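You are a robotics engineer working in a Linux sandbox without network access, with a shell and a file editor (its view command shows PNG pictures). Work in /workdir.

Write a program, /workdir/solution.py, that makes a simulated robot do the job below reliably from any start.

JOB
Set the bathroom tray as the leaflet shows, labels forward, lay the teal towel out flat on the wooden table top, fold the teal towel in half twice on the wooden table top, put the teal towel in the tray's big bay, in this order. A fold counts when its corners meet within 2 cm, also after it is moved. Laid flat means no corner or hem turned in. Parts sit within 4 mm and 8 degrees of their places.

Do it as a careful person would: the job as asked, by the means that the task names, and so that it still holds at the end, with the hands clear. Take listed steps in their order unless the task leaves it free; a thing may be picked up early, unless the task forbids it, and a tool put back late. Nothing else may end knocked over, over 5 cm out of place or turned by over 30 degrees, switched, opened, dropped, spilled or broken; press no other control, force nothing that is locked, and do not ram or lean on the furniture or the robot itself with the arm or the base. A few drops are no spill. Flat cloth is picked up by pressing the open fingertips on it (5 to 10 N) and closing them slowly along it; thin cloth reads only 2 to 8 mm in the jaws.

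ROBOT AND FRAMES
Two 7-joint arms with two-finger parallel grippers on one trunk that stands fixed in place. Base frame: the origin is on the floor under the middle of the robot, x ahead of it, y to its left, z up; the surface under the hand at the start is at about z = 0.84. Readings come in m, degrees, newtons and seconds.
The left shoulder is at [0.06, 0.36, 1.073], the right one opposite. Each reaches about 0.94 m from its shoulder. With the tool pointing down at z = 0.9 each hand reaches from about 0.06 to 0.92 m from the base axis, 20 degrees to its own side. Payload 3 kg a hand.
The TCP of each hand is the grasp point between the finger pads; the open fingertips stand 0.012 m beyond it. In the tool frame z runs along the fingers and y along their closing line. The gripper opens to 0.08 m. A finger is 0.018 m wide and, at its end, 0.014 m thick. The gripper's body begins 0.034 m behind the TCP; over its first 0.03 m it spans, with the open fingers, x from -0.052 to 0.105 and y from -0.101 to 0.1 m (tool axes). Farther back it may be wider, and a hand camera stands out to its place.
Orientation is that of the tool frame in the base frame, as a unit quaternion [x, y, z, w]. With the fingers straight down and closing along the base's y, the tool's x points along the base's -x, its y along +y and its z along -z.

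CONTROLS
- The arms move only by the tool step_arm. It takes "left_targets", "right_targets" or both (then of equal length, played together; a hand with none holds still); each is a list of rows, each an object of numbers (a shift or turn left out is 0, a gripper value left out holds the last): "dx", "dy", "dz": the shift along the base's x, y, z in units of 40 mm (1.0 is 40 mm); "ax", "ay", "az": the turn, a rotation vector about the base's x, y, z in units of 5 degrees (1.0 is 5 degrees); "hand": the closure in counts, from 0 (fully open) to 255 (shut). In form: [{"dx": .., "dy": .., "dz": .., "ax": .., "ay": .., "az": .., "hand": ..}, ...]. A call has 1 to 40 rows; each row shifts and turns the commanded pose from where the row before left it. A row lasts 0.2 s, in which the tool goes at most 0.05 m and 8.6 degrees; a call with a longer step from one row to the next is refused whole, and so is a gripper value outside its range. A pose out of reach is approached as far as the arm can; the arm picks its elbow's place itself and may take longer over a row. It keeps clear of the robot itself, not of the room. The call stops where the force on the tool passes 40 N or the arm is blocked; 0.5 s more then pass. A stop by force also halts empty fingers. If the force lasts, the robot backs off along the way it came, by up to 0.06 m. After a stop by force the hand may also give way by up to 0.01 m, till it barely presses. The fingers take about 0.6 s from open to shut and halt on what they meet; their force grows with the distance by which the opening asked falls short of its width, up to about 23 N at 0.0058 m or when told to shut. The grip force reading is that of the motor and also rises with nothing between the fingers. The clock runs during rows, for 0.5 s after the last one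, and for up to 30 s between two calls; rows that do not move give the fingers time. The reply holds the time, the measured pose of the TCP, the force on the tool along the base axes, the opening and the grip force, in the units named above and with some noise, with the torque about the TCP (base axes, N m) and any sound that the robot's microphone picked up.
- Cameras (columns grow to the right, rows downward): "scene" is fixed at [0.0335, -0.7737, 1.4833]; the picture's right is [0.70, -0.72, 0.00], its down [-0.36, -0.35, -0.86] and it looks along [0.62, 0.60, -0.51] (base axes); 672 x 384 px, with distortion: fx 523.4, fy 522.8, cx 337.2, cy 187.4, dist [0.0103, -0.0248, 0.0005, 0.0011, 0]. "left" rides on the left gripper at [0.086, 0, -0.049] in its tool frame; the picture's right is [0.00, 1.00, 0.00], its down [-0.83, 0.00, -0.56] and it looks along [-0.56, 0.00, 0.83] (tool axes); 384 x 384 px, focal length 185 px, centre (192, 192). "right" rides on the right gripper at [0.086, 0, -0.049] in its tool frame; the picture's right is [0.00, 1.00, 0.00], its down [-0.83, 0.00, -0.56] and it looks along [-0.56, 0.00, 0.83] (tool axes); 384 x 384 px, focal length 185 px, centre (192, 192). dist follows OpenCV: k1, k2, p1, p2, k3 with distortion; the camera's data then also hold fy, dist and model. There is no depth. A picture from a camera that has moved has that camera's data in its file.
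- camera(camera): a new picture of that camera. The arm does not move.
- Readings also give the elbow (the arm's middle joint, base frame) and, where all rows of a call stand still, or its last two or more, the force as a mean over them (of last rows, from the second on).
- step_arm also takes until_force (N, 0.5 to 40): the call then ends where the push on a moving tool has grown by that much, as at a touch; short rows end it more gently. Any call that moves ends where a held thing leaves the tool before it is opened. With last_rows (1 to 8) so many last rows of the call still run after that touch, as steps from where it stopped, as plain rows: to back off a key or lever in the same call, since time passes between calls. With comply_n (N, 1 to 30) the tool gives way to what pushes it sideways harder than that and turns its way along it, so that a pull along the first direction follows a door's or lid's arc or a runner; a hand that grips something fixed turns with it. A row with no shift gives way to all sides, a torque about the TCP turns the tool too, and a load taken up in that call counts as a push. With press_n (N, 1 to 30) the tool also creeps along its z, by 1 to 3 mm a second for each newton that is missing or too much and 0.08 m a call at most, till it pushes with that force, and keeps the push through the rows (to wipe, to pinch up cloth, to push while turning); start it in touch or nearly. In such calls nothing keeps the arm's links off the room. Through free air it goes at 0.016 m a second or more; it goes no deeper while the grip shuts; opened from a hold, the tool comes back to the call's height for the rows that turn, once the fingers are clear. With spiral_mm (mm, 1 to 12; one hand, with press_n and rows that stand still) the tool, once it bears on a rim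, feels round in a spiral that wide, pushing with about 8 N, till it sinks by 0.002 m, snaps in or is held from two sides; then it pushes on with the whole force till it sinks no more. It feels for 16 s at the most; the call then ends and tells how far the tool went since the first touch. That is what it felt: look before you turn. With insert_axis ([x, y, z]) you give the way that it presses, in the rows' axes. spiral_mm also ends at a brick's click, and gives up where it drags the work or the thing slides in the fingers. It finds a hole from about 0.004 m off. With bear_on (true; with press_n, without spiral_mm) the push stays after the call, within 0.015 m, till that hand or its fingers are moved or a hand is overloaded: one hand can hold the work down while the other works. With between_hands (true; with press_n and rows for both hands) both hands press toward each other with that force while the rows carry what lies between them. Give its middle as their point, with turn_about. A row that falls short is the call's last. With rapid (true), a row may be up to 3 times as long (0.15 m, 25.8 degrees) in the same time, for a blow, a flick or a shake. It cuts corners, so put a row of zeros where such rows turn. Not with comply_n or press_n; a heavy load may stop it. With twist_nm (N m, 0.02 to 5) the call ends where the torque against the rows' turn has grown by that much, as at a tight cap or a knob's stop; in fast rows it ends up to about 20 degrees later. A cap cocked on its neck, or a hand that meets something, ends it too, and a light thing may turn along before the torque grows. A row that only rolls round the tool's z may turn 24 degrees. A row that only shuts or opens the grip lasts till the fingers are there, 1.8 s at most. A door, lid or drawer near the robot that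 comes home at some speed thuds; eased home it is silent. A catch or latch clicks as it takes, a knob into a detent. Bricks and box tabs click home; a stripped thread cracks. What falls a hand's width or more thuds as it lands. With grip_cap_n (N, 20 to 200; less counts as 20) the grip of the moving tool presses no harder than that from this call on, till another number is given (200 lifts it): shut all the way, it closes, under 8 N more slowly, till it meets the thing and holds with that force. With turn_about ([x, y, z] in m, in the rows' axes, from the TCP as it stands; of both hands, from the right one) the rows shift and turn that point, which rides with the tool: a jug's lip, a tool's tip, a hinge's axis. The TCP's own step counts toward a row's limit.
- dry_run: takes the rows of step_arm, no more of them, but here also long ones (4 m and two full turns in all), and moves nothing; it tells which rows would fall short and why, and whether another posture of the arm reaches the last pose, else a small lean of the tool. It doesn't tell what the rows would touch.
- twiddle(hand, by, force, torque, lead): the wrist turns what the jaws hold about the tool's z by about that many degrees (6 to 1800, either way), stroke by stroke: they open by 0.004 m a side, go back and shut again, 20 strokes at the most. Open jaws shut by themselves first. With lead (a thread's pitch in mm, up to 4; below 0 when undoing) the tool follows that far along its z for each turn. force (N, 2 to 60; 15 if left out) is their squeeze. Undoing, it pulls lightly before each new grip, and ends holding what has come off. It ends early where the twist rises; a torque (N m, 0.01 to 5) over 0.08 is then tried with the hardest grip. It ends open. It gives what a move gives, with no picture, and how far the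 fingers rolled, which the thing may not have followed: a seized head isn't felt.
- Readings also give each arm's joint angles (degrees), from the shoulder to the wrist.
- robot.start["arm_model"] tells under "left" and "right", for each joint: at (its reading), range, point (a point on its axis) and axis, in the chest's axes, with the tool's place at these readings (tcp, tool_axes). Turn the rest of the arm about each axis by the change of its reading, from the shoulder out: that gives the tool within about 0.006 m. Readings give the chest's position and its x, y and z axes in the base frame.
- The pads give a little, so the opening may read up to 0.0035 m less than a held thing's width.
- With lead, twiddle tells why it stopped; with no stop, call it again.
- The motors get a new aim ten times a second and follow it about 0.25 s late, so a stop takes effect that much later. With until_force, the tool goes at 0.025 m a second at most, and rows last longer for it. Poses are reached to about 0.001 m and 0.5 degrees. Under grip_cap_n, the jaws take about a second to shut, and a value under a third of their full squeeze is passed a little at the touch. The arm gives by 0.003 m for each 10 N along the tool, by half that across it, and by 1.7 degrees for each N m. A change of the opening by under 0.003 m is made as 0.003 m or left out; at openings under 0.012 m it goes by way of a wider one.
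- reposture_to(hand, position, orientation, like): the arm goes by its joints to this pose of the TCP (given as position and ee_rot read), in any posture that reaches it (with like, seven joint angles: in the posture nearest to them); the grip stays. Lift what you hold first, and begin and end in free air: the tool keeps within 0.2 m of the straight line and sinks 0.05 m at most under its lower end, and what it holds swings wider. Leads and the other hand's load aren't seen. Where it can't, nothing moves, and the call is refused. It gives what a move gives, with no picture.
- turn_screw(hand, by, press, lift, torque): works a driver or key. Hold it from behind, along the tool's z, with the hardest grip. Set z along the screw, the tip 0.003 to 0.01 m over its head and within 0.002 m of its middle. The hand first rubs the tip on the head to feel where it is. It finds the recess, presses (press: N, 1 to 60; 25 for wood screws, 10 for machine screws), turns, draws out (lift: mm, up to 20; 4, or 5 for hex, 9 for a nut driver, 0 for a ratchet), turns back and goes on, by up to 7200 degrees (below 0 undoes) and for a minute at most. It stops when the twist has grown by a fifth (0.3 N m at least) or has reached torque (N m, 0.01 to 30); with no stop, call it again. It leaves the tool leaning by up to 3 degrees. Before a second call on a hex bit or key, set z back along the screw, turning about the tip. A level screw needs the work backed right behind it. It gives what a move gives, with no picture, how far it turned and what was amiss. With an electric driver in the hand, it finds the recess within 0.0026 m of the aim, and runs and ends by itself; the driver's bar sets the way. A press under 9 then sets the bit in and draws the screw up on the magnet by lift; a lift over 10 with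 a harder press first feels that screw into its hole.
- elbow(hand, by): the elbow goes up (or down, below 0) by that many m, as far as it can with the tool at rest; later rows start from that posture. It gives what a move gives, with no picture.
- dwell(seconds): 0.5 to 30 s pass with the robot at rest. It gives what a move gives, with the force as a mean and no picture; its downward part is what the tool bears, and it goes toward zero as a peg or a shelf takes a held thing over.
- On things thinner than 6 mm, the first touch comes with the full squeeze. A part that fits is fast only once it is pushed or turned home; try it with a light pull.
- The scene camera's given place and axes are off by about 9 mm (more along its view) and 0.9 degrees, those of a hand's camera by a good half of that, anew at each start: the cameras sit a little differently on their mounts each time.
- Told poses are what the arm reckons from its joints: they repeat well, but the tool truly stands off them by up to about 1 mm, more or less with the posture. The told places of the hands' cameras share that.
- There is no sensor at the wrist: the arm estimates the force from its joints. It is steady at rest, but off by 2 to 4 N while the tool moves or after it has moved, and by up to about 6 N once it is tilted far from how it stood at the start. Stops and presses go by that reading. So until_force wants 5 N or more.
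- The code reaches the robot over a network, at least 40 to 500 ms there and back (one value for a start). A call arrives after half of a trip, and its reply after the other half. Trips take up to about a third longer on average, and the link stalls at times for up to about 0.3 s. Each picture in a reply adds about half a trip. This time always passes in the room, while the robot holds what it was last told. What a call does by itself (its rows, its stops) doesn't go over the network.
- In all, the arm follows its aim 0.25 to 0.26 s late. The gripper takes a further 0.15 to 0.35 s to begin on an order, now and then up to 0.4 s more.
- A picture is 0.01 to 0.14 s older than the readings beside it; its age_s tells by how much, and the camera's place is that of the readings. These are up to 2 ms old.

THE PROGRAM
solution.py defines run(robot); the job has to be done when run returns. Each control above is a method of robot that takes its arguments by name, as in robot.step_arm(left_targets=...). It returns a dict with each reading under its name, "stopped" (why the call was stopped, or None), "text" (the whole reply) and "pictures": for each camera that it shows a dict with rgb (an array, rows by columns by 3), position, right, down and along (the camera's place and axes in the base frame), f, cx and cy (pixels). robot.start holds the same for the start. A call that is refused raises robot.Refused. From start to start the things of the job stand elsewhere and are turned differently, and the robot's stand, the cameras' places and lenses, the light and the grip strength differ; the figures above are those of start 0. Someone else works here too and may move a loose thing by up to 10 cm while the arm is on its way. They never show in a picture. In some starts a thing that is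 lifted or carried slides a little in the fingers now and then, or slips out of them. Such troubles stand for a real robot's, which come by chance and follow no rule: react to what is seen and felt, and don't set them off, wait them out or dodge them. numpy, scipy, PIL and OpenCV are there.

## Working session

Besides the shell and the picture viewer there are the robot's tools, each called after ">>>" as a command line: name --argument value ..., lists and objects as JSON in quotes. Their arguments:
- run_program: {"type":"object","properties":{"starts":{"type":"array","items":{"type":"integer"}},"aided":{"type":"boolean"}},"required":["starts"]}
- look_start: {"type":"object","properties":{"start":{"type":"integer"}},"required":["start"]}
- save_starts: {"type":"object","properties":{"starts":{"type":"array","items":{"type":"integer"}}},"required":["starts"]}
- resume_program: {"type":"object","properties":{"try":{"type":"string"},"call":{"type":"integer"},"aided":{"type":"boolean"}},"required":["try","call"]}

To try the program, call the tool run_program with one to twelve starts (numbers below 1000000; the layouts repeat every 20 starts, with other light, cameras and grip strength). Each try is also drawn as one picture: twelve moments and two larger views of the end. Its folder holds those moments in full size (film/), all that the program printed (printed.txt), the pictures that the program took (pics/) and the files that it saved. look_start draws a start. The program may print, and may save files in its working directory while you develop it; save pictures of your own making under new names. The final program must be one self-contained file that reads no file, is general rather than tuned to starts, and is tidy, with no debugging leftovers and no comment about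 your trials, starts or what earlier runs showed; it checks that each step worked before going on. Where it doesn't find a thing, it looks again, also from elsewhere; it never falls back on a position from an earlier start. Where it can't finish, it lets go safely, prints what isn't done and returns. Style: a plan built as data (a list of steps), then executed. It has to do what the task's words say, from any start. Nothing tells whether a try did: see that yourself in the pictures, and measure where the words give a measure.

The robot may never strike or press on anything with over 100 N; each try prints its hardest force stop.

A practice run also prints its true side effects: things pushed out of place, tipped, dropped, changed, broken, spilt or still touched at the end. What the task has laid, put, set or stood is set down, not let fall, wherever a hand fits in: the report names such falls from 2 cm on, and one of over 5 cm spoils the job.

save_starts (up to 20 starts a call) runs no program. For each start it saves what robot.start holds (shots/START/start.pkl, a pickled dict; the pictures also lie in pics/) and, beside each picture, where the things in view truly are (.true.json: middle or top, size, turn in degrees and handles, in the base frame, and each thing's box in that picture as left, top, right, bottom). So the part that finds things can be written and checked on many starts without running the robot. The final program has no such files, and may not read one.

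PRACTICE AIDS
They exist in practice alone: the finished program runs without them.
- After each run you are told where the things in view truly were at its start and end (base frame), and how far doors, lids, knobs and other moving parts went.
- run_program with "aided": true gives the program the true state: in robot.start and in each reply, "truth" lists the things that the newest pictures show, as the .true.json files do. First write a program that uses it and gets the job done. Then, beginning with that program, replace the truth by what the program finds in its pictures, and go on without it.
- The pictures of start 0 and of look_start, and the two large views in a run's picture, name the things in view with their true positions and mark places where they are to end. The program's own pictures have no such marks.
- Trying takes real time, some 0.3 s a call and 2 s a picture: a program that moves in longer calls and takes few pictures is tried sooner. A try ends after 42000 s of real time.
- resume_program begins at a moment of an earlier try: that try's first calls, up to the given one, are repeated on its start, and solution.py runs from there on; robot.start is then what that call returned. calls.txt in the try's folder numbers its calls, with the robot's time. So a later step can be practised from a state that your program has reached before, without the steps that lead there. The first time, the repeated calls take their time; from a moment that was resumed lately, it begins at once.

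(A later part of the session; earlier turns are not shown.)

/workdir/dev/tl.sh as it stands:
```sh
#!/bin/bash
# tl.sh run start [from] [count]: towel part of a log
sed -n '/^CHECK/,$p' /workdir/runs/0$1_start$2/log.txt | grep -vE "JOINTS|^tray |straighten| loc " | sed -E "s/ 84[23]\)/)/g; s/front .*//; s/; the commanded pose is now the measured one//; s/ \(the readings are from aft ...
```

```bash
cd /workdir; cat dev/core.py dev/main.py dev/cloth.py
```

```text
import itertools
import math
from dataclasses import dataclass
from functools import partial
from typing import Callable

import cv2
import numpy as np
from scipy import ndimage, optimize
from scipy.sparse import csgraph
from scipy.spatial.transform import Rotation

HANDS = ("left", "right")
SHOULDER = {"left": np.array([0.06, 0.36, 1.073]), "right": np.array([0.06, -0.36, 1.073])}
SIDE = {"left": 1.0, "right": -1.0}
TOOL_DOWN = np.diag([-1.0, 1.0, -1.0])
TABLE = 0.84
FINGERTIP = 0.012
WRIST_REACH = 0.705
REST_JOINTS = [-26.0, -45.0, 0.0, 142.0, 0.0, 83.0, -36.0]


class Setback(Exception):
    """A step did not work out; it may be tried again."""


def other_than(hand):
    return HANDS[hand == "left"]


def unit(v):
    v = np.asarray(v, float)
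    return v / max(np.linalg.norm(v), 1e-12)


def heading(v):
    return math.degrees(math.atan2(v[1], v[0]))


def towards(degrees):
    return np.array([math.cos(math.radians(degrees)), math.sin(math.radians(degrees))])


def left_of(v):
    return np.array([-v[1], v[0]])


def wrap(angle, period=360.0):
    return (angle + period / 2) % period - period / 2


def turned(v, degrees):
    """The plane vector or vectors v, turned about the origin."""
    c, s = towards(degrees)
    return np.asarray(v, float) @ np.array([[c, s], [-s, c]])


def pose(xy, z, yaw, lean=(0.0, 0.0)):
    """A tool pose: the TCP, the way its camera faces, and the way and degrees its fingers lean."""
    return np.array([xy[0], xy[1], z, yaw, lean[0], lean[1]], float)


def shifted(p, dx=0.0, dy=0.0, dz=0.0):
    return p + np.array([dx, dy, dz, 0, 0, 0])


def tool_axes(p):
    lean = Rotation.from_rotvec([p[5], -p[4], 0.0], degrees=True)
    return (lean * Rotation.from_euler("z", p[3], degrees=True)).as_matrix() @ TOOL_DOWN


def bearing(hand, xy):
    return heading(np.asarray(xy[:2]) - SHOULDER[hand][:2])


def wrist_angles(hand, p):
    """About what the last two joints read at this pose with the elbow up: the wrist's bend, and its turn (-209 to 119)."""
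    axes = tool_axes(p)
    along, centre = axes[:, 2], p[:3] - 0.207 * axes[:, 2] - SHOULDER[hand]
    forearm, outward = np.r_[unit(centre[:2]), 0.0], np.zeros(3)
    for _ in range(5):
        outward = unit(outward + unit(forearm - forearm @ along * along))
        wrist = centre - 0.088 * outward
        span = np.linalg.norm(wrist)
        slope = math.asin(wrist[2] / span) - math.acos(min((span ** 2 + 0.0476) / (0.7856 * span), 1.0)) - 0.2116
        forearm = np.r_[unit(wrist[:2]) * math.cos(slope), math.sin(slope)]
    upright = SIDE[hand] * (p[3] - bearing(hand, p))
    turn = SIDE[hand] * heading(-outward @ axes)
    return math.degrees(math.acos(forearm @ along)), upright + wrap(turn - upright)


def easy_yaw(hand, xy, yaw, period=360.0):
    """The equivalent of the yaw that is nearest to the middle of the wrist's range."""
    middle = bearing(hand, xy) - 45.0 * SIDE[hand]
    return middle + wrap(yaw - middle, period)


def wrist_distance(hand, p):
    along = tool_axes(p)[:, 2]
    v = p[:3] - 0.207 * along - SHOULDER[hand]
    axial = v @ along
    return math.hypot(math.sqrt(max(v @ v - axial * axial, 0.0)) - 0.088, axial)


def in_reach(hand, p):
    """The pose, leaning away from the shoulder as far as is needed to reach it."""
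    p = p.copy()
    for _ in range(70):
        if wrist_distance(hand, p) <= WRIST_REACH:
            break
        p[4:] += towards(bearing(hand, p))
    return p


def counts(opening):
    return float(np.clip(255.0 * (1.0 - opening / 0.08), 0.0, 255.0))


class Arms:
    """Moves the two arms along straight lines between poses and keeps the newest readings."""

    def __init__(self, robot):
        self.robot = robot
        self.now = robot.start

    def call(self, control, **arguments):
        try:
            reply = getattr(self.robot, control)(**arguments)
        except self.robot.Refused as refusal:
            raise Setback(f"{control} was refused: {refusal}") from refusal
        if "left_position" in reply:
            self.now = reply
        return reply

    def axes(self, hand):
        return Rotation.from_quat(self.now[hand + "_ee_rot"]).as_matrix()

    def pose(self, hand):
        place, axes = np.array(self.now[hand + "_position"], float), self.axes(hand)
        lean = unit(axes[:2, 2]) * math.degrees(math.acos(np.clip(-axes[2, 2], -1, 1)))
        upright = Rotation.from_rotvec([-lean[1], lean[0], 0.0], degrees=True).as_matrix() @ axes
        about = bearing(hand, place) + SIDE[hand] * self.now[hand + "_joint angles"][6]
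        return pose(place, place[2], about + wrap(heading(-upright[:, 0]) - about), lean)

    def width(self, hand):
        return self.now[hand + "_width"]

    def push(self, hand):
        return self.now[hand + "_ft_force"][2]

    def move(self, paths, step=0.045, turn=8.0, opening=None, rest=0, **options):
        """Takes each hand through its list of poses; the hands pass their poses together."""
        paths = {h: [self.pose(h)] + list(np.atleast_2d(path)) for h, path in paths.items()}
        rows = {h: [] for h in paths}
        for leg in range(1, len(next(iter(paths.values())))):
            spans = [path[leg] - path[leg - 1] for path in paths.values()]
            need = max(max(np.linalg.norm(s[:3]) / step, np.linalg.norm(s[3:]) / turn) for s in spans)
            for hand, path in paths.items():
                stops = np.linspace(path[leg - 1], path[leg], max(1, math.ceil(need - 1e-6)) + 1)
                rows[hand] += [self.row(a, b) for a, b in zip(stops, stops[1:])]
        for hand_rows in rows.values():
            hand_rows += [{} for _ in range(rest)]
            if opening is not None:
                hand_rows[0]["hand"] = counts(opening)
        if step > 0.05 or turn > 8.3:
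            options["rapid"] = True
        return self.play(rows, **options)

    def travel(self, paths, **options):
        """A brisk move through free air."""
        return self.move(paths, step=0.08, turn=20.0, **options)

    @staticmethod
    def row(a, b):
        turn = Rotation.from_matrix(tool_axes(b) @ tool_axes(a).T).as_rotvec(degrees=True)
        values = np.r_[(b[:3] - a[:3]) / 0.04, turn / 5.0]
        return {key: float(v) for key, v in zip(("dx", "dy", "dz", "ax", "ay", "az"), values)}

    def play(self, rows, **options):
        for first in range(0, len(next(iter(rows.values()))), 40):
            reply = self.call("step_arm", **{h + "_targets": r[first:first + 40] for h, r in rows.items()}, **options)
            if reply["stopped"]:
                if "left the tool" in reply["stopped"] or "until_force" not in options:
                    raise Setback(reply["stopped"])
                break
        return reply

    def touch(self, paths, force, step=0.004):
        """Moves slowly till the push on the hand has grown by the force; tells whether it did."""
        return bool(self.move(paths, step=step, until_force=force)["stopped"])

    def straighten(self, hand):
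        """At the hand's resting place, brings its elbow back up where it has wandered."""
        if np.abs(np.subtract(self.now[hand + "_joint angles"], REST_JOINTS)).max() > 30.0:
            self.call("reposture_to", hand=hand, position=list(self.now[hand + "_position"]),
                      orientation=list(self.now[hand + "_ee_rot"]), like=REST_JOINTS)

    def grip(self, hands, openings, **options):
        """Takes the fingers through these openings with the arms at rest."""
        return self.play({h: [{"hand": counts(o)} for o in np.atleast_1d(openings)] for h in hands}, **options)

    def miss(self, hand, goal):
        """How far the hand stands from the pose: in m and in degrees."""
        turn = Rotation.from_matrix(tool_axes(goal) @ self.axes(hand).T).magnitude()
        return np.linalg.norm(self.pose(hand)[:3] - goal[:3]), math.degrees(turn)

    def check(self, hand, goal):
        distance, angle = self.miss(hand, goal)
        if distance > 0.008 or angle > 4.0:
            raise Setback(f"the {hand} hand fell short of its goal")


LEAFLET_ORDER = (ORANGE, GREEN, PINK, DISH, SOAP, MUG, COVER)


@dataclass
class Step:
    """A step of the job: how it is done, whether its result holds, and how the hands come free after a setback."""
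    name: str
    do: Callable
    holds: Callable
    recover: Callable
    tries: int


def make_plan(setter, folder):
    return [
        Step("find the tray and its parts", setter.survey, setter.knows_all, setter.let_go, 4),
        *(Step(f"set the {part.name}", partial(setter.set, part), partial(setter.is_seated, part), setter.recover, 5) for part in LEAFLET_ORDER),
        Step("check the tray", partial(setter.check, LEAFLET_ORDER), lambda: setter.checked, setter.recover, 4),
        Step("lay the towel flat", folder.lay_flat, folder.lies_flat, folder.let_go, 8),
        Step("fold the towel once", folder.fold_once, partial(folder.lies, STRIP), folder.let_go, 5),
        Step("fold the towel again", folder.fold_twice, partial(folder.lies, PACKET), folder.let_go, 5),
        Step("put the towel in the bay", folder.stow, folder.lies_stowed, folder.let_go, 5),
    ]


def execute(plan):
    """Does the steps in order and returns those that are left undone.

    After a setback it goes on from the last step whose result still holds."""
    index, shaken = 0, False
    while index < len(plan):
        try:
            if shaken:
                plan[index].recover()
                index, shaken = next((k + 1 for k in range(index, -1, -1) if plan[k].holds()), 0), False
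                continue
            plan[index].do()
            if not plan[index].holds():
                raise Setback("it did not come out right")
            print(f"done: {plan[index].name}")
            index += 1
        except Setback as setback:
            print(f"setback: {plan[index].name}: {setback}")
            plan[index].tries -= 1
            shaken = True
            if plan[index].tries <= 0:
                break
    return plan[index:]


def run(robot):
    arms = Arms(robot)
    eyes = Eyes(arms)
    setter = TraySetter(arms, eyes)
    undone = execute(make_plan(setter, TowelFolder(arms, eyes, setter)))
    for finish in (*(step.recover for step in undone[:1]), setter.park):
        try:
            finish()
        except Setback as setback:
            print(f"setback while clearing the hands: {setback}")
    print("not done: " + ", ".join(step.name for step in undone) if undone else "the job is done")


TOWEL_LENGTH, TOWEL_WIDTH, PLY = 0.412, 0.29, 0.0055
OUTLINE_STEP = 0.002


@dataclass
class Corner:
    """A tip of the towel's outline; its flaw tells how little it looks like a flat corner of the cloth."""
    xy: np.ndarray
    ahead: np.ndarray
    behind: np.ndarray
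    index: int
    flaw: float


@dataclass(frozen=True)
class Shape:
    """How the towel should lie: its sides, the height of its outline, and by how much a side may be off."""
    length: float
    width: float
    height: float
    leeway: float


class Cloth:
    """The towel and the table round it, as one view shows them from above."""

    def __init__(self, view, chart, z):
        self.chart = chart
        teal = chart.of(view, view.colour("teal"), z)
        self.seen = np.isfinite(teal)
        self.wood = chart.of(view, view.colour("wood"), TABLE) > 0.5
        self.light = chart.of(view, view.tones[..., 2], z)
        patches = cv2.morphologyEx(np.uint8(teal > 0.5), cv2.MORPH_CLOSE, np.ones((5, 5)))
        contours = cv2.findContours(patches, cv2.RETR_EXTERNAL, cv2.CHAIN_APPROX_NONE)[0]
        contour = max(contours, key=cv2.contourArea, default=None)
        self.area = 0.0 if contour is None else cv2.contourArea(contour) * chart.cell ** 2
        if self.area < 0.0015:
            raise Setback("the towel was not found")
        ring = ndimage.gaussian_filter1d(chart.place(contour[:, 0, ::-1]), 1.5, axis=0, mode="wrap")
        run = np.cumsum(np.linalg.norm(ring - np.roll(ring, 1, 0), axis=1))
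        self.outline = np.array([np.interp(np.arange(0.0, run[-1], OUTLINE_STEP), run, axis, period=run[-1]) for axis in ring.T]).T
        self.inside = chart.mask(self.outline)

    @property
    def middle(self):
        return self.chart.xy[self.inside].mean(0)

    @property
    def is_whole(self):
        """Whether all of the outline was in sight."""
        return not np.any(ndimage.binary_dilation(self.inside, iterations=3) & ~self.seen)

    def near(self, xy, radius):
        return np.linalg.norm(self.chart.xy - xy, axis=2) < radius

    def is_bare(self, xy, radius):
        return self.wood[self.near(xy, radius)].mean() > 0.97

    def table_front(self):
        """The x of the table's front edge."""
        top = (self.wood | self.inside).sum(1) / np.maximum(self.seen.sum(1), 1)
        return self.chart.place((np.argmax(top > 0.5), 0))[0]

    def corner_at(self, index):
        middles, ways, crook = [], [], 0.0
        for sense in (1, -1):
            side = self.outline.take(index + sense * np.arange(4, 21), 0, mode="wrap")
            middles.append(side.mean(0))
            _, spread, axes = np.linalg.svd(side - middles[-1])
            ways.append(axes[0] * np.sign(axes[0] @ (side[-1] - side[0])))
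            crook += spread[1] / math.sqrt(len(side))
        tip = self.outline[index]
        angle = wrap(heading(ways[1]) - heading(ways[0]))
        if 40.0 < angle < 140.0:
            tip = middles[0] + ways[0] * np.linalg.solve(np.c_[ways[0], -ways[1]], middles[1] - middles[0])[0]
        patch = self.near(tip + 0.025 * unit(ways[0] + ways[1]), 0.013) & self.seen
        shading = self.light[patch].std() if patch.any() else 1.0
        flaw = abs(angle - 90.0) / 35 + crook / 0.004 + np.linalg.norm(tip - self.outline[index]) / 0.012 + shading / 0.12
        return Corner(tip, ways[0], ways[1], index, flaw)

    def corners(self):
        """The tips of the outline that are in sight, the likeliest corners first."""
        ahead, behind = (np.roll(self.outline, k, 0) - self.outline for k in (-12, 12))
        bulge = np.sum(ahead[:, ::-1] * [-1, 1] * behind, 1) > 0
        sharp = np.where(bulge, -np.linalg.norm(ahead - behind, axis=1), -1.0)
        tips = np.flatnonzero((sharp == ndimage.maximum_filter1d(sharp, 25, mode="wrap")) & (sharp > -0.043))
        found = [self.corner_at(index) for index in tips if self.seen[self.near(self.outline[index], 0.008)].all()]
        return sorted(found, key=lambda corner: corner.flaw)

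    def hems(self):
        """Pairs of tips to lift the towel by, and whether a short hem lies between them.

        First come those that look like the ends of a hem, then the others, the farthest apart first."""
        found = []
        for first, second in itertools.permutations(self.corners(), 2):
            run = (second.index - first.index) % len(self.outline) * OUTLINE_STEP
            chord = np.linalg.norm(second.xy - first.xy)
            short = chord < TOWEL_WIDTH + 0.025
            flaw = first.flaw + second.flaw + (run - chord) / 0.04 + abs((TOWEL_WIDTH if short else TOWEL_LENGTH) - chord) / 0.04
            if flaw < 4.6:
                found.append((flaw, first, second, short))
            elif chord > 0.27 and run <= len(self.outline) * OUTLINE_STEP / 2:
                found.append((100.0 + flaw / 2 - chord / 0.02, first, second, False))
        return [hem[1:] for hem in sorted(found, key=lambda hem: hem[0])]

    def quad(self):
        """The corners of a four-sided outline: near left, near right, far right and far left."""
        turn = wrap(cv2.minAreaRect(np.float32(self.outline * 1000))[2], 90.0)
        return [self.corner_at(int(np.argmax(self.outline @ towards(turn + angle)))) for angle in (135, 225, 315, 45)]

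    def has_shape(self, shape):
        """Whether the outline is a rectangle of this size, with no corner or hem turned in or sticking out."""
        tips = np.array([corner.xy for corner in self.quad()])
        sides = np.sort(np.linalg.norm(tips - np.roll(tips, 1, 0), axis=1))
        bow = max(abs(depth_inside(tips, xy)) for xy in self.outline)
        error = np.abs(sides - np.repeat([shape.width, shape.length], 2)).max()
        return error < shape.leeway and bow < 0.018 and self.area > 0.9 * shape.length * shape.width

    def hem_offset(self, xy, inward):
        """How far inward of this place the outline passes."""
        along, aside = ((self.outline - xy) @ np.c_[inward, left_of(inward)]).T
        near = along[(np.abs(aside) < 0.012) & (np.abs(along) < 0.03)]
        if not len(near):
            raise Setback("the towel's hem is not where it should be")
        return near.min()
```

```bash
cd /workdir; cat dev/tray.py
```

```text
REST = {"left": pose((0.34, 0.50), 1.18, -10.0), "right": pose((0.34, -0.50), 1.18, 10.0)}
LOOK_DOWN = (-34.0, 0.0)
# From where each camera looks at the tray: the TCP's place in the tray's frame, its height and its yaw.
TRAY_VIEWS = {"left": (((-0.04, 0.0), 1.08, 0.0), ((0.0, 0.03), 1.10, -100.0), ((0.03, -0.06), 1.10, -185.0)),
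              "right": (((-0.03, -0.05), 1.09, 10.0), ((0.02, -0.06), 1.10, 130.0), ((-0.05, 0.05), 1.04, 80.0))}
# The yaws and heights from which the left camera faces the two edges of a label that is turned forward.
LABEL_VIEWS = ((65.0, 1.0), (-60.0, 1.08))
CARRY_GAP = 0.013
NUDGES = np.vstack([disc(0.0023, 6), turned(disc(0.004, 6), 30.0), disc(0.0048, 6)])


class Eyes:
    """Takes pictures with the hands' cameras and keeps what is known of the errors of their mounts."""

    def __init__(self, arms):
        self.arms = arms
        self.mounts = {}

    def look(self, hand):
        picture = self.arms.call("camera", camera=hand)["pictures"][hand]
        return View(picture, self.arms.now[hand + "_position"], self.arms.axes(hand), self.arms.width(hand),
                    self.mounts.get(hand, np.zeros(6)))


@dataclass
class Hold:
    """A pose in which a hand holds a part, with the room that it takes and the loose parts that are in its way."""
    pose: np.ndarray
    sweep: np.ndarray
    blockers: list
    cost: float


@dataclass
class Transfer:
    """How a hand takes a part at one place and sets it down at another."""
    hand: str
    part: Part
    goal: np.ndarray
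    take: Hold
    put: Hold
    cost: float
    slides: bool = False

    @property
    def blockers(self):
        return [part for part in PARTS if part in self.take.blockers + self.put.blockers]



def backed(p, distance=None):
    """The pose, drawn back along the fingers; by default till they are clear of what they held."""
    if distance is None:
        distance = 0.04 if np.linalg.norm(p[4:]) > 10.0 else 0.075
    return shifted(p, *(-tool_axes(p)[:, 2] * distance))


def part_block(part, place):
    return block(place, part.size, 0.005 if part.kind == "bar" else part.size[0] / 2)


class TraySetter:
    """Finds the tray and the parts, and sets each part into its seat."""

    def __init__(self, arms, eyes):
        self.arms, self.eyes = arms, eyes
        self.tray = self.first_tray = None
        self.places = {}
        self.busy = "right"
        self.way_back = []
        self.checked = False

    # What is where

    def on_tray(self, place):
        return np.r_[placed(np.array([place[:3]], float), self.tray)[0], place[3] + self.tray[3]]

    def seat(self, part):
        return self.on_tray(part.seat)

    def is_on_strip(self, place):
        return local(place[:3], self.tray)[0, 1] > 0.06

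    def floor_under(self, part, xy):
        if np.linalg.norm(xy[:2] - self.seat(part)[:2]) < 0.012:
            return self.seat(part)[2]
        return TABLE + TRAY_FLOOR * (depth_inside(TRAY_OUTLINE, local(np.r_[xy[:2], 0.0], self.tray)[0]) > 0.0)

    def knows_all(self):
        return len(self.places) == len(PARTS)

    def is_seated(self, part, closely=False):
        """Whether the part sits as the job asks; or closely, with room left for errors of sight."""
        error = self.places[part] - self.seat(part)
        turn = {"bottle": wrap(error[3]), "bar": wrap(error[3], 180.0)}.get(part.kind, 0.0)
        if closely:
            return np.linalg.norm(error[:3]) < (0.003 if part is SOAP else 0.0045) and abs(turn) <= 4.5
        return np.linalg.norm(error[:3]) < (0.004 if part is SOAP else 0.0055) and abs(turn) <= 7.0

    def blocks(self, without=(), tray=True):
        if self.tray is None:
            return []
        blocks = [block((*placed(np.array([at]), self.first_tray)[0], self.first_tray[3]), size, rounding)
                  for at, size, rounding in KEEP_OUT]
        blocks += [block(self.on_tray((*at, 0.0)), size) for at, size in TRAY_BLOCKS if tray]
        return blocks + [part_block(part, place) for part, place in self.places.items() if part not in without]

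    def hidden(self, views, part, place=None):
        """For each view, the pixels of the other parts that may hide this one or be taken for it."""
        def matters(view, other, there):
            if place is None or other.colour == part.colour:
                return True
            nearer = np.linalg.norm((there - view.origin[[0, 1, 2, 2]])[:2]) < np.linalg.norm(place[:2] - view.origin[:2])
            return there[2] > place[2] + 0.002 or nearer and there[2] + other.height > place[2] + 0.4 * part.height + 0.015

        return [view.mask(*(corners for other, there in self.places.items() if other is not part and matters(view, other, there)
                            for corners in other.solids(there))) for view in views]

    def locate(self, views, part, near=None, window=0.012):
        """Looks for the part in these views, all over or within a window round a place; tells whether it was found."""
        chart, fits = Chart(self.tray[:2] + (-0.19, -0.42), self.tray[:2] + (0.26, 0.15), 0.002), []
        for place in spot_part(views, part, chart, TABLE + 0.003, self.hidden(views, part)) if near is None else [near]:
            place = np.r_[place[:2], self.floor_under(part, place), place[3]]
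            hidden = self.hidden(views, part, place)
            place, sharpness = fit_part(views, part, place, hidden, window)
            like = likeness(views, part, place, hidden)
            if like > 0.4 and like + sharpness > 1.35:
                fits.append((like + sharpness, len(fits), place, hidden, like, sharpness))
        if not fits:
            return False
        place, hidden = max(fits)[2:4]
        self.fits = fits
        if part.kind == "bottle":
            place[3], seen = label_heading(views, part, place, hidden)
            if not seen and near is not None and np.linalg.norm(place[:2] - near[:2]) < 0.01:
                place[3] = near[3]
            self.fitted(part, place, seen)
            for hole in map(self.seat, (ORANGE, GREEN, PINK)):
                if np.linalg.norm(place[:2] - hole[:2]) < 0.008:
                    place[:2] = hole[:2]
        self.places[part] = place
        return True

    def confirm(self, hand, part):
        """Looks for the part at its known place, from where the hand is."""
        from_above = np.linalg.norm(self.arms.pose(hand)[4:]) < 15.0
        return self.locate([self.eyes.look(hand)], part, self.places[part], 0.012 if from_above else 0.003)

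    # Moving about

    def use(self, hand):
        """Gets the other hand out of the way."""
        if self.busy != hand:
            self.rest(self.busy)
        self.busy = hand

    def rest(self, hand):
        if self.arms.miss(hand, REST[hand])[0] > 0.01:
            self.go(hand, REST[hand], 0.08)
        self.arms.straighten(hand)

    def park(self):
        for hand in (self.busy, other_than(self.busy)):
            self.rest(hand)

    def go(self, hand, goal, opening):
        way = route(hand, self.arms.pose(hand), goal, hand_points(max(opening, self.arms.width(hand))), self.blocks())
        if way is None:
            raise Setback(f"the {hand} hand has no free way")
        self.arms.travel({hand: way}, opening=opening, rest=1)
        self.arms.check(hand, goal)

    def view_tray(self, hand):
        """Pictures of the tray from several sides; they give its place and the error of this camera's mount."""
        self.use(hand)
        views, known = [], self.tray
        if hand == "left":
            for xy in ((0.50, 0.06), (0.50, -0.15), (0.50, 0.27)):
                self.go(hand, in_reach(hand, pose(xy if self.tray is None else self.tray[:2] - (0.0, 0.05), 1.17, 0.0, LOOK_DOWN)), 0.08)
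                views = [self.eyes.look(hand)]
                tray = spot_tray(views[0])
                if tray is not None:
                    break
            else:
                raise Setback("the tray was not found")
            self.tray = tray
            self.first_tray = tray if self.first_tray is None else self.first_tray
        for xy, z, yaw in TRAY_VIEWS[hand]:
            at = self.on_tray((*xy, 0.0, yaw))
            self.go(hand, in_reach(hand, pose(at, z, at[3])), 0.08)
            views.append(self.eyes.look(hand))
        if hand in self.eyes.mounts:
            tray = fit_tray(views, self.tray)[0]
            moved = np.linalg.norm((tray - known)[:2]) > 0.002 or abs(tray[3] - known[3]) > 0.8
            self.tray = tray if moved else known
            return views
        tray, mount, met = fit_tray(views, self.tray, np.zeros(6))
        if met < 0.6:
            raise Setback("the tray's holes were not made out")
        self.tray, self.eyes.mounts[hand] = tray, mount
        if np.linalg.norm(tray[:2] - self.first_tray[:2]) < 0.02:
            self.first_tray = tray
        return views

    def survey(self):
        """Finds the tray and all the parts; those that stood on the tray are first sought where it has taken them."""
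        before = self.tray
        views, known = self.view_tray("left"), self.places
        for place in known.values():
            on_tray = local(place[:3], before)[0]
            if depth_inside(TRAY_OUTLINE, on_tray) > 0.0:
                place[:] = self.on_tray((*on_tray, place[3] - before[3]))
        covered = [part for part, top in ((DISH, SOAP), (MUG, COVER)) if top in known and self.is_seated(top)]
        self.places = {part: known[part] for part in covered}
        try:
            for part in PARTS:
                if not (part in covered or part in known and self.locate(views, part, known[part], 0.003) or self.locate(views, part)):
                    raise Setback(f"the {part.name} was not found")
        finally:
            self.places = known | self.places

    # Planning

    def holds(self, hand, part, place, pitch, offsets, on_top=False):
        """The holds on the part at this place, by their yaw against its turn; on its top, the fingers are shut."""
        on_strip = self.is_on_strip(place)
        under = [other for other, there in self.places.items() if np.linalg.norm(there[:2] - place[:2]) < 0.01]
        loose = [other for other in self.places if other not in (part, *under) and not self.is_on_strip(self.places[other])]
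        fixed = self.blocks((part, *loose, *under), tray=not on_strip or pitch > 0)
        points, found = hand_points(0.0) if on_top else hand_points(part.held, part.opening), {}
        z = place[2] + (part.top + FINGERTIP if on_top else part.grip)
        for offset in offsets:
            yaw = easy_yaw(hand, place, place[3] + offset)
            p = pose(place[:2] - 0.004 * (pitch > 40) * towards(yaw), z, yaw, pitch * towards(yaw))
            way = [p, (p + backed(p)) / 2, backed(p), shifted(p, dz=0.034)]
            if not all(reachable(hand, q) for q in way):
                continue
            sweep = np.vstack([q[:3] + points @ tool_axes(q).T for q in way])
            rooms = {other: clearance(sweep, [part_block(other, self.places[other])]) for other in loose}
            blockers = [other for other in loose if rooms[other] < 0.004]
            room = min([clearance(sweep, fixed)] + [rooms[other] for other in loose if other not in blockers])
            if room >= 0.003:
                bend, turn = wrist_angles(hand, p)
                strain = abs(turn + 45.0) / 400 + max(abs(turn + 45.0) - 135.0, 0.0) / 20 + max(24.0 - bend, 0.0) / 12
                found[offset] = Hold(p, sweep, blockers, 4e4 * max(0.012 - room, 0.0) ** 2 + strain)
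        return found

    def plan(self, part, goal, hands, pitches=(0,), any_turn=False):
        """The best transfer of the part to the goal, or None."""
        place, options = self.places[part], []
        offsets = (0, 180) if part.kind == "bar" else range(0, 360, 15)
        for (rank, hand), pitch in itertools.product(enumerate(hands), pitches):
            puts = self.holds(hand, part, goal, pitch, offsets)
            takes = self.holds(hand, part, place, pitch, offsets if puts else ())
            for (offset, take), (other, put) in itertools.product(takes.items(), puts.items()):
                turn = put.pose[3] - take.pose[3]
                cost = take.cost + put.cost + 1.0 * rank + 3.0 * len({*take.blockers, *put.blockers}) + pitch / 30
                cost += (abs(turn) + abs(take.pose[3] - self.arms.pose(hand)[3])) / 300
                if part.kind == "bottle":
                    cost += abs(abs(wrap(offset - 180)) - 45) / 120 + abs(wrap(other - offset)) / 10
                if any_turn or part.kind != "bottle" or other == offset:
                    options.append(Transfer(hand, part, np.r_[goal[:3], place[3] + turn], take, put, cost))
        return min(options, key=lambda option: option.cost, default=None)

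    def onward(self, part):
        """The transfer that takes the part toward its seat.

        The scale leaves no room over the far holes: a bottle goes into the near hole first, and on with the hand leaning."""
        if part.kind != "bottle":
            return self.plan(part, self.seat(part), ("right", "left"))
        place, near_hole = self.places[part], self.seat(PINK)
        pitches = (0, 25, 35, 40, 45, 50) if self.is_on_strip(place) else (0,)
        if self.is_on_strip(place) and abs(wrap(place[3] - near_hole[3])) < 20.0:
            transfer = self.plan(part, self.seat(part), HANDS, pitches)
            if transfer:
                return transfer
        if any(other is not part and np.linalg.norm(there[:2] - near_hole[:2]) < 0.01 for other, there in self.places.items()):
            raise Setback(f"the {part.name} cannot be brought to its hole any more")
        return self.plan(part, near_hole, HANDS, pitches, any_turn=True)

    def aside(self, part, needs):
        """A transfer of the part to a spot in or beside the bay where it is clear of the first need, and of the others if it can be."""
        others = [part_block(other, there) for other, there in self.places.items() if other is not part]
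        spots = []
        for x, y in itertools.product(np.linspace(-0.09, 0.09, 7), (-0.19, *np.linspace(-0.10, 0.01, 5))):
            spot = self.on_tray((x, y, TRAY_FLOOR * (y > -0.15), part.seat[3]))
            rooms = [min(clearance(hold.sweep, [part_block(part, spot)]) for hold in (need.take, need.put)) for need in needs]
            elbow_room = clearance(placed(solid((part.outline, 0.01), (part.outline / 3, 0.01)), spot), others)
            if all(room >= 0.012 for room in rooms[:1]) and elbow_room >= 0.008:
                cost = 2.0 * sum(room < 0.012 for room in rooms) + 2.5 * (y < -0.15) - 80 * elbow_room
                spots.append((cost + 4 * np.linalg.norm(spot[:2] - self.places[part][:2]), x, y, spot))
        hands = sorted(HANDS, key=lambda hand: hand != self.busy)
        options = [(cost + transfer.cost, k, transfer) for k, (cost, _, _, spot) in enumerate(sorted(spots)[:6])
                   if (transfer := self.plan(part, spot, hands, any_turn=True))]
        return min(options)[2] if options else None

    def slide(self, part):
        """A slide that frees a flat part from beside a wall, or None."""
        place, options = self.places[part], []
        hand = min(HANDS, key=lambda hand: hand != self.busy)
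        offsets = (0, 180) if part.kind == "bar" else range(0, 360, 45)
        body, blocks = solid((part.outline, 0.01)), self.blocks([part])
        takes = self.holds(hand, part, place, 0, range(0, 360, 30), on_top=True)
        for distance, angle in itertools.product((0.015, 0.03), range(0, 360, 45)):
            goal = place + [*(distance * towards(self.tray[3] + angle)), 0.0, 0.0]
            if min(clearance(placed(body, place + share * (goal - place)), blocks) for share in (0.5, 1.0)) < 0.002:
                continue
            grips = self.holds(hand, part, goal, 0, offsets).values()
            for (offset, put), grip in itertools.product(self.holds(hand, part, goal, 0, takes, on_top=True).items(), grips):
                cost = sum(hold.cost + 3.0 * len(hold.blockers) for hold in (takes[offset], put, grip)) + 20 * distance
                options.append(Transfer(hand, part, goal, takes[offset], put, cost, slides=True))
        return min(options, key=lambda option: option.cost, default=None)

    def next_transfer(self, part):
        """What to move next so that the part gets into its seat: the part itself, or what is in its way."""
        later = [self.onward(other) for other in (DISH, SOAP) if other is not part and not self.is_seated(other)]
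        transfer, moved = self.onward(part) or self.aside(part, []), part
        for _ in range(3):
            if transfer is None and moved.height < 0.05:
                transfer = self.slide(moved)
            if transfer is None:
                break
            if not transfer.blockers:
                return transfer
            moved = transfer.blockers[0]
            transfer = self.aside(moved, [need for need in (transfer, *later) if need])
        raise Setback(f"no grip on the {part.name} was found")

    def way(self, transfer, take, put):
        """The poses by which the part, held at the first pose, comes to just over the second, or None."""
        part, place = transfer.part, self.places[transfer.part]
        start, over = (shifted(p, dz=part.sink * self.is_on_strip(at) + CARRY_GAP) for p, at in ((take, place), (put, transfer.goal)))
        if self.is_on_strip(place) and self.is_on_strip(transfer.goal):
            return [start, over]
        load = placed(solid(*((part.outline[::2], z) for z in (0.0, min(part.height, 0.07)))), place) - take[:3]
        stops = np.array([self.on_tray((x, y, 0.0, 0.0))[:2] for x in np.linspace(-0.135, 0.135, 7) for y in (0.08, 0.02, -0.045, -0.11)])
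        points = np.vstack([hand_points(part.held), load @ tool_axes(take)])
        way = route(transfer.hand, start, shifted(over, dz=0.004), points, self.blocks([part]), load, stops)
        return way and [start, *way, over]

    # Doing

    def approach(self, wanted):
        """Brings a hand over what is to be moved next and makes sure of its place from there."""
        transfer = self.next_transfer(wanted)
        for _ in range(5):
            hand, part = transfer.hand, transfer.part
            if hand not in self.eyes.mounts:
                self.view_tray(hand)
            self.use(hand)
            self.go(hand, backed(transfer.take.pose), part.opening)
            if not self.confirm(hand, part):
                self.survey()
            before, transfer = transfer, self.next_transfer(wanted)
            change = transfer.take.pose - before.take.pose
            if (transfer.hand, transfer.part) == (hand, part) and np.linalg.norm(change[:3]) < 0.012 and np.abs(change[3:]).max() < 35:
                break
        return transfer

    def take(self, transfer):
        hand, part, at = transfer.hand, transfer.part, transfer.take.pose
        self.arms.move({hand: [backed(at, 0.04), backed(at, 0.028)]}, step=0.03)
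        if self.arms.touch({hand: at}, 8):
            raise Setback(f"the fingers met something at the {part.name}")
        self.arms.grip([hand], [(part.opening + 2 * part.held) / 3, 0.0])
        if abs(self.arms.width(hand) - part.held) > 0.005:
            raise Setback(f"the {part.name} is not in the fingers")

    def carry(self, transfer):
        """Takes the part to just over its goal and returns the pose at which it will stand there."""
        hand, part, held_at = transfer.hand, transfer.part, self.arms.pose(transfer.hand)
        error = held_at - transfer.take.pose
        put = shifted(transfer.put.pose, *(error[:2] @ towards(held_at[3]) * towards(transfer.put.pose[3])), error[2])
        way = self.way(transfer, held_at, put)
        if way is None:
            raise Setback(f"the {part.name} has no free way")
        self.way_back = [held_at, *way]
        self.arms.move({hand: way}, step=0.03, rest=1)
        self.arms.check(hand, way[-1])
        self.inhand(transfer, self.eyes.look(hand))
        return put

    def drag(self, transfer):
        """Slides the part along under the shut fingertips."""
        hand, at = transfer.hand, transfer.take.pose
        self.arms.move({hand: shifted(at, dz=0.008)}, step=0.03, opening=0.0, rest=2)
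        self.arms.touch({hand: shifted(at, dz=-0.005)}, 6)
        self.arms.move({hand: self.arms.pose(hand) + transfer.put.pose - at}, step=0.005, press_n=6)
        self.places[transfer.part] = transfer.goal
        self.arms.move({hand: backed(transfer.put.pose)}, step=0.03)
        self.arms.grip([hand], transfer.part.opening)

    def lower(self, hand, put, start):
        """Lowers the part from so high over the pose till it touches, and tells how high that was."""
        here = self.arms.pose(hand)
        self.arms.move({hand: [shifted(here, dz=put[2] + start - here[2]), shifted(put, dz=start)]}, step=0.012)
        self.arms.touch({hand: shifted(put, dz=-0.002)}, 6)
        self.landed(put, hand)
        return self.arms.pose(hand)[2] - put[2]

    def set_down(self, transfer, put):
        """Sets the part down. Where it meets the rim of its seat, it is tried a little to each side in turn."""
        hand, part = transfer.hand, transfer.part
        sink = part.sink * self.is_on_strip(transfer.goal)
        heights, nudges = [self.lower(hand, put, sink + CARRY_GAP)], iter(NUDGES)
        start = heights[0] + 0.004 + sink * (sink < 0.015)
        while sink and min(heights) > 0.6 * sink and np.ptp(heights) < 0.6 * sink:
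            nudge = next(nudges, None)
            if nudge is None:
                raise Setback(f"the {part.name} does not go into its place")
            heights.append(self.lower(hand, shifted(put, *nudge), start))
        if heights[-1] > heights[0]:
            self.lower(hand, put, start)
        self.arms.grip([hand], [part.held + 0.004, part.opening])
        self.places[part], self.way_back = transfer.goal, []
        self.arms.move({hand: backed(self.arms.pose(hand))}, step=0.03, rest=1)

    def inspect(self, hand, part):
        """Makes sure of where the part stands after it was set down."""
        place = self.places[part]
        if part.kind == "bottle" and self.is_on_strip(place):
            self.use("left")
            views = []
            for yaw, z in sorted(LABEL_VIEWS, key=lambda view: abs(view[0] - self.arms.pose("left")[3])):
                yaw += self.tray[3]
                self.go("left", in_reach("left", pose(place[:2] - 0.05 * towards(yaw), z, yaw)), 0.08)
                views.append(self.eyes.look("left"))
            found = self.locate(views, part, place, 0.003)
        else:
            found = self.confirm(hand, part)
        if not found:
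            self.survey()

    def let_go(self):
        """After a setback: puts back what the hand still holds and draws the hand clear."""
        hand, way, self.way_back = self.busy, self.way_back, []
        if way and self.arms.width(hand) > 0.015:
            nearest = np.argmin([self.arms.miss(hand, p)[0] for p in way[1:]]) + 1
            self.arms.move({hand: way[nearest:0:-1]}, step=0.02)
            self.arms.touch({hand: way[0]}, 6)
        self.arms.grip([hand], min(max(self.arms.width(hand) + 0.012, 0.036), 0.08))
        if self.arms.pose(hand)[2] < 0.99:
            self.arms.move({hand: backed(self.arms.pose(hand))}, step=0.02, rest=1)

    def recover(self):
        self.let_go()
        self.survey()

    def set(self, part):
        """Sets the part into its seat."""
        for _ in range(8):
            if self.is_seated(part, closely=True):
                return
            transfer = self.approach(part)
            if transfer.slides:
                self.drag(transfer)
            else:
                self.take(transfer)
                self.set_down(transfer, self.carry(transfer))
            self.inspect(transfer.hand, transfer.part)

    def check(self, parts):
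        """Looks the tray over, sets again what has left its seat and parks the hands."""
        self.survey()
        for part in parts:
            if not self.is_seated(part):
                self.set(part)
        if "right" not in self.eyes.mounts:
            self.view_tray("right")
        self.park()
        self.checked = all(map(self.is_seated, parts))
```

```bash
cd /workdir; cat dev/e22.py dev/e21.py dev/full.py dev/dbgw.py dev/mk.sh dev/ts.sh
```

```text
exec(open('/workdir/dev/e21.py').read().split('def make_plan')[0].replace('T.places={p:tplace(p) for p in PARTS}',''))
def corners(a,tag):
    a.call('camera',camera='right'); t=TR['teal towel']; C=np.array(t['own_corners']); log(tag,' '.join(mm(c) for c in C),'w',a.width('right'),'z %.1f'%(1e3*(a.pose('right')[2]-TABLE)),np.array(a.now['right_ft_force']))
@guarded
def run(a):
    E,T,W=restore(a); log('CHECK'); W.front=T.tray[0]-.185; globals().update(VAR.get('g',{})); W.__dict__.update(VAR.get('w',{})); THINNEST[4]=0
    _on=T.on_tray; T.on_tray=lambda p: _on(p)-((0.0,0.31,0.006,0.0) if p[3]==180.0 else 0.0)
    W.view=E.look('right')
    wrapm(TowelFolder,'pinch',lambda s,r,*k: corners(a,'pinched'))
    n=[0]
    def after(s,r,*k,**kw):
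        n[0]+=1
        if n[0]<=2: corners(a,"carried")
        if a.width("right")<.0115: raise StopIteration
    wrapm(TowelFolder,'carry',after)
    try: W.stow()
    except StopIteration: pass
    log('END')
import re,glob
def restore(a):
    E=Eyes(a); T=TraySetter(a,E); W=TowelFolder(a,E,T); T.busy='left'
    for f in sorted(glob.glob('/workdir/runs/0[2-9]*_start%d/log.txt'%START)):
        for l in open(f):
            if l.startswith('tray '):
                h=l.split()[1]; t,m=[np.array(eval(x)) for x in re.findall(r'\[[^\]]*\]',l)]
                if h not in E.mounts: E.mounts[h]=m; T.tray=T.first_tray=t
    T.places={p:tplace(p) for p in PARTS}
    return E,T,W
def make_plan(setter,folder):
    return [Step("lay the towel flat", folder.lay_flat, folder.lies_flat, folder.let_go, 2),
        Step("fold the towel once", folder.fold_once, partial(folder.lies, STRIP), folder.let_go, 1),
        Step("fold the towel again", folder.fold_twice, partial(folder.lies, PACKET), folder.let_go, 2),
        Step("put the towel in the bay", folder.stow, partial(folder.lies, PACKET), folder.let_go, 2)]
@guarded
def run(a):
    E,T,W=restore(a); log('CHECK')
    a.travel(REST)
    if not MOCK:
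        t=T.next_transfer(ORANGE); T.use(t.hand); T.go(t.hand,backed(t.take.pose),t.part.opening); T.take(t); T.set_down(t,T.carry(t)); T.park()
    else: E.mounts['right']=np.zeros(6)
    _on=T.on_tray; T.on_tray=lambda p: _on(p)-((0.0,0.31,0.006,0.0) if p[3]==180.0 else 0.0)
    execute(make_plan(T,W)); log('END')
def print(*a): log('>>',*a)
_si=Setback.__init__
def _sinit(s,*a):
    _si(s,*a); log('   RAISE',[f.name+':%d'%f.lineno for f in traceback.extract_stack()[-6:-1] if f.name!='g'])
Setback.__init__=_sinit
wrapm(TraySetter,'check',lambda s,r,p: log('CHECK t%.0f/%.0f'%(s.arms.now['time'],time.time()-_t0),*[terr(p,s.seat(p)) for p in PARTS]))
for _c in (TraySetter,TowelFolder): wrapm(_c,'let_go',None,lambda s: (log('   at',*[np.round(s.arms.pose(h)*[1e3,1e3,1e3,1,1,1]).astype(int) for h in HANDS],*[s.arms.width(h) for h in HANDS]),snap(s.arms,'fail')))
_run=run
def run(robot):
    for t in robot.start.get('truth') or []: TR[t['name']]=t
    try: _run(robot)
    except Exception:
        log(traceback.format_exc())
        if MOCK: raise
    log('END real %.0f'%(time.time()-_t0))
def tw(s,tag):
    t=TR.get('teal towel'); a=s.arms
    log(' p%d'%NP[0],tag,'t%.0f'%a.now['time'],*([' '.join(mm(c) for c in t['own_corners']),t['lies_open']] if t else []))
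def _after_look(s,r,*a,**k):
    a_=s.cloth().area; c=s.cloth(FLAT if a_>.075 else STRIP if a_>.048 else PACKET); Q=np.array([q.xy for q in c.quad()]); tw(s,'look')
    log('    quad',' '.join(mm(q) for q in Q),'sides',mm(np.linalg.norm(Q-np.roll(Q,-1,0),axis=1)),'bow %.0f area %.0f'%(1e3*max(abs(depth_inside(Q,xy)) for xy in c.outline),1e4*c.area),c.is_whole,'front %.3f side %.3f'%(s.front,s.side))
wrapm(TowelFolder,'look',_after_look)
def _cn(s,c,h,xy,r):
    t=TR.get('teal towel'); e=''
    if t: C=np.array(t['own_corners'])[:,:2]; e='true'+mm(min(c.xy-C,key=np.linalg.norm))
    log('  p%d corner'%NP[0],h,mm(c.xy-xy),'flaw %.1f'%c.flaw,e)
wrapm(TowelFolder,'corner_near',_cn)
wrapm(Cloth,'hem_offset',lambda s,r,xy,i: log('  p%d hem'%NP[0],mm(xy),'shift %.0f'%(1e3*r)))
wrapm(TowelFolder,'check_held',None,lambda s,hs,*a: log('  held',*[s.arms.width(h) for h in hs],traceback.extract_stack()[-3].name,'t%.0f'%s.arms.now['time']))
for _n in ('drag_open','hang_and_lay','tow','trail','fold_once','fold_twice','stow','let_go'): wrapm(TowelFolder,_n,None,lambda s,*a,_n=_n: log(_n.upper()))
wrapm(Arms,'touch',lambda s,r,p,f,**k: f==7 and log('  stretch',r,np.linalg.norm(s.pose('left')[:2]-s.pose('right')[:2])))
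MOCK='m_start' in os.getcwd()
if MOCK:
    def _poly(kind,least=0.0045):
        def f(s,*a):
            r=s.arms.robot; r.front=x=s.setter.tray[0]-.185; y=s.side-.036; r.least=least
            R=lambda x0,x1,y0,y1:[(x0,y0),(x0,y1),(x1,y1),(x1,y0)]; b=s.setter.tray[:2]+(0,-.046)
            r.poly={'heap':[(x+.02,y-.18),(x+.2,y-.375),(x+.3,y-.28),(x+.27,y-.16),(x+.12,y-.09)],'drag':R(x-.07,min(x+.34,.62 if x<.3 else .7),y-.01,y-.3),'flat':R(x+.03,x+.32,y,y-.412),'strip':R(x+.175,x+.32,y,y-.412),'packet':R(x+.175,x+.32,y-.202,y-.412),'bay':R(b[0]-.105,b[0]+.105,b[1]+.072,b[1]-.072)}[kind]
        return f
    wrapm(TowelFolder,'lay_flat',None,_poly('heap')); wrapm(TowelFolder,'drag_open',None,_poly('drag')); wrapm(TowelFolder,'hang_and_lay',None,_poly('flat'))
    wrapm(TowelFolder,'pinch',None,lambda s,*a: (k:={'fold_once':('strip',.005),'fold_twice':('packet',.009),'stow':('bay',.014)}.get(next((f.name for f in traceback.extract_stack() if f.name in ('fold_once','fold_twice','stow')),''))) and _poly(*k)(s))
wrapm(TowelFolder,'pinch',None,lambda s,P,*a: log('  pinch',*[np.round(p.pose*[1e3,1e3,1e3,1,1,1]).astype(int) for p in P.values()]))
#!/bin/bash
cd /workdir; cat dev/core.py dev/see.py dev/find.py dev/room.py dev/tray.py ${X:-} dev/dbg.py dev/dbgt.py "$@" > solution.py; python3 -m py_compile solution.py && wc -l solution.py
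#!/bin/bash
# ts.sh run start: terse towel log
W=150 /workdir/dev/tl.sh $1 $2 1 300 | grep -vE "carry t|TRANSFER|took|inhand|landed|RAISE|  pinch \[|^CHECK$|>> done|^ +at " | sed -E 's/ +quad .* sides/ sides/; s/ True *$//; s/ pinch t[0-9]+//; s/p[0-9]+ corner (l|r)[a-z]+/\1/; s/flaw //; s/ +/ /g; s/>> setback: [^:]*:/!!/' | tr '\n' '|' | sed -E 's/\|([A-Z_]{3,})\|/\n\1/g'; echo
```

```bash
cd /workdir; ls runs | grep -E '^03[1-4]'; for s in 116 100 300 35; do [ -d runs/032_start$s ] && { echo == $s; dev/ts.sh 032 $s | tail -n 6 | cut -c1-700; }; done; cat runs/034_start116/log.txt | tail -n 12 | cut -c1-250;  cat runs/033_start116/log.txt | tail -n 8 | cut -c1-250
```

```text
031_start116
031_start20
031_start22
031_start48
032_start100
032_start116
032_start35
032_start408
033_start116
034_start116
== 116

== 100

== 35

  p2 hem (529 -640) shift -7
  pinch [530, -616, 864, -2, 0, 12]
  held 0.014 pinch t123
pinched (585 -611 865) (578 -622 845) (573 -559 909) (578 -608 871) w 0.014 z 20.8 [1.1, -5.6, 17.2]
  held 0.0126 carry t124
carried (587 -590 887) (580 -605 877) (572 -543 934) (579 -590 892) w 0.0126 z 47.4 [-1.0, 0.9, -0.5]
  held 0.0119 carry t129
carried (389 -325 1098) (405 -329 1084) (328 -342 1137) (386 -331 1109) w 0.0119 z 259.6 [-0.3, 1.6, 0.2]
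  held 0.0119 carry t133
 p3 look t138 (586 -320 848) (572 -313 843) (563 -325 861) (580 -324 854) 0.25
    quad (376 -323) (376 -466) (566 -469) (582 -320) sides (144 190 150 207) bow 9 area 288 True front 0.270 side -0.190
END
  held 0.0101 carry t125
carried (573 -602 892) (585 -607 877) (573 -535 928) (569 -599 897) w 0.0101 z 48.1 [0.6, -0.5, 0.7]
  held 0.0098 carry t130
carried (389 -327 1093) (403 -305 938) (326 -337 1131) (385 -331 1106) w 0.0098 z 259.4 [-0.3, 1.7, -0.6]
  held 0.0098 carry t135
 p5 look t140 (566 -313 843) (399 -313 850) (565 -320 857) (579 -322 845) 0.26
    quad (373 -322) (371 -468) (565 -463) (578 -322) sides (146 194 141 204) bow 9 area 288 True front 0.270 side -0.190
ENDsed: can't read /workdir/runs/0032_start116/log.txt: No such file or directory
sed: can't read /workdir/runs/0032_start100/log.txt: No such file or directory
sed: can't read /workdir/runs/0032_start35/log.txt: No such file or directory
```

```bash
cd /workdir; for s in 116 100 35; do echo == $s; dev/ts.sh 32 $s | grep -E '^(FOLD|STOW)' | cut -c1-420; done
```

```text
== 116
FOLD_ONCE l (-3 -3) 0.6 true(-1 0)| r (-3 -2) 0.5 true(0 1)| held 0.0046 0.0042| p10 look t100 (589 -641 856) (596 -631) (588 -217) (589 -230 856) 0.51| sides (412 141 419 144) bow 4 area 574
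FOLD_TWICE p11 hem (540 -222) shift -2| held 0.0088| p12 look t116 (590 -644 850) (595 -635) (585 -635 866) (583 -648 854) 0.27| sides (194 151 211 143) bow 6 area 292
STOW p13 hem (529 -639) shift -7| held 0.0109|!! the right hand does not hold all that it should of the towel
== 100
FOLD_ONCE l (-1 -1) 0.7 true(-1 2)| r (1 -1) 0.7 true(1 1)| held 0.0067 0.0045| p10 look t107 (694 -486 856) (697 -482) (695 -68) (699 -78 855) 0.52| sides (423 143 414 149) bow 7 area 598
FOLD_TWICE p11 hem (650 -69) shift -0| held 0.0083| p12 look t124 (695 -488 851) (696 -483) (685 -481 863) (686 -493 851) 0.28| sides (195 151 213 142) bow 6 area 297
STOW p13 hem (640 -489) shift -5| held 0.0147| p14 look t147 (653 -161 849) (658 -160) (657 -177 860) (666 -175 848) 0.26| sides (144 194 155 197) bow 8 area 291
== 35
FOLD_ONCE l (1 1) 0.7 true(3 0)| r (-1 -1) 0.4 true(0 -1)| held 0.0057 0.0036| p13 look t136 (652 -535 851) (646 -541 863) (661 -138 853) (649 -123 846) 0.51| sides (421 137 410 147) bow 8 area 582
FOLD_TWICE p14 hem (610 -129) shift -7| held 0.0083| p15 look t158 (654 -531 847) (651 -539 852) (645 -537 857) (637 -533 862) 0.27| sides (191 151 205 146) bow 8 area 289
STOW p16 hem (608 -534) shift -4| held 0.012|!! the right hand does not hold all that it should of the towel
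```

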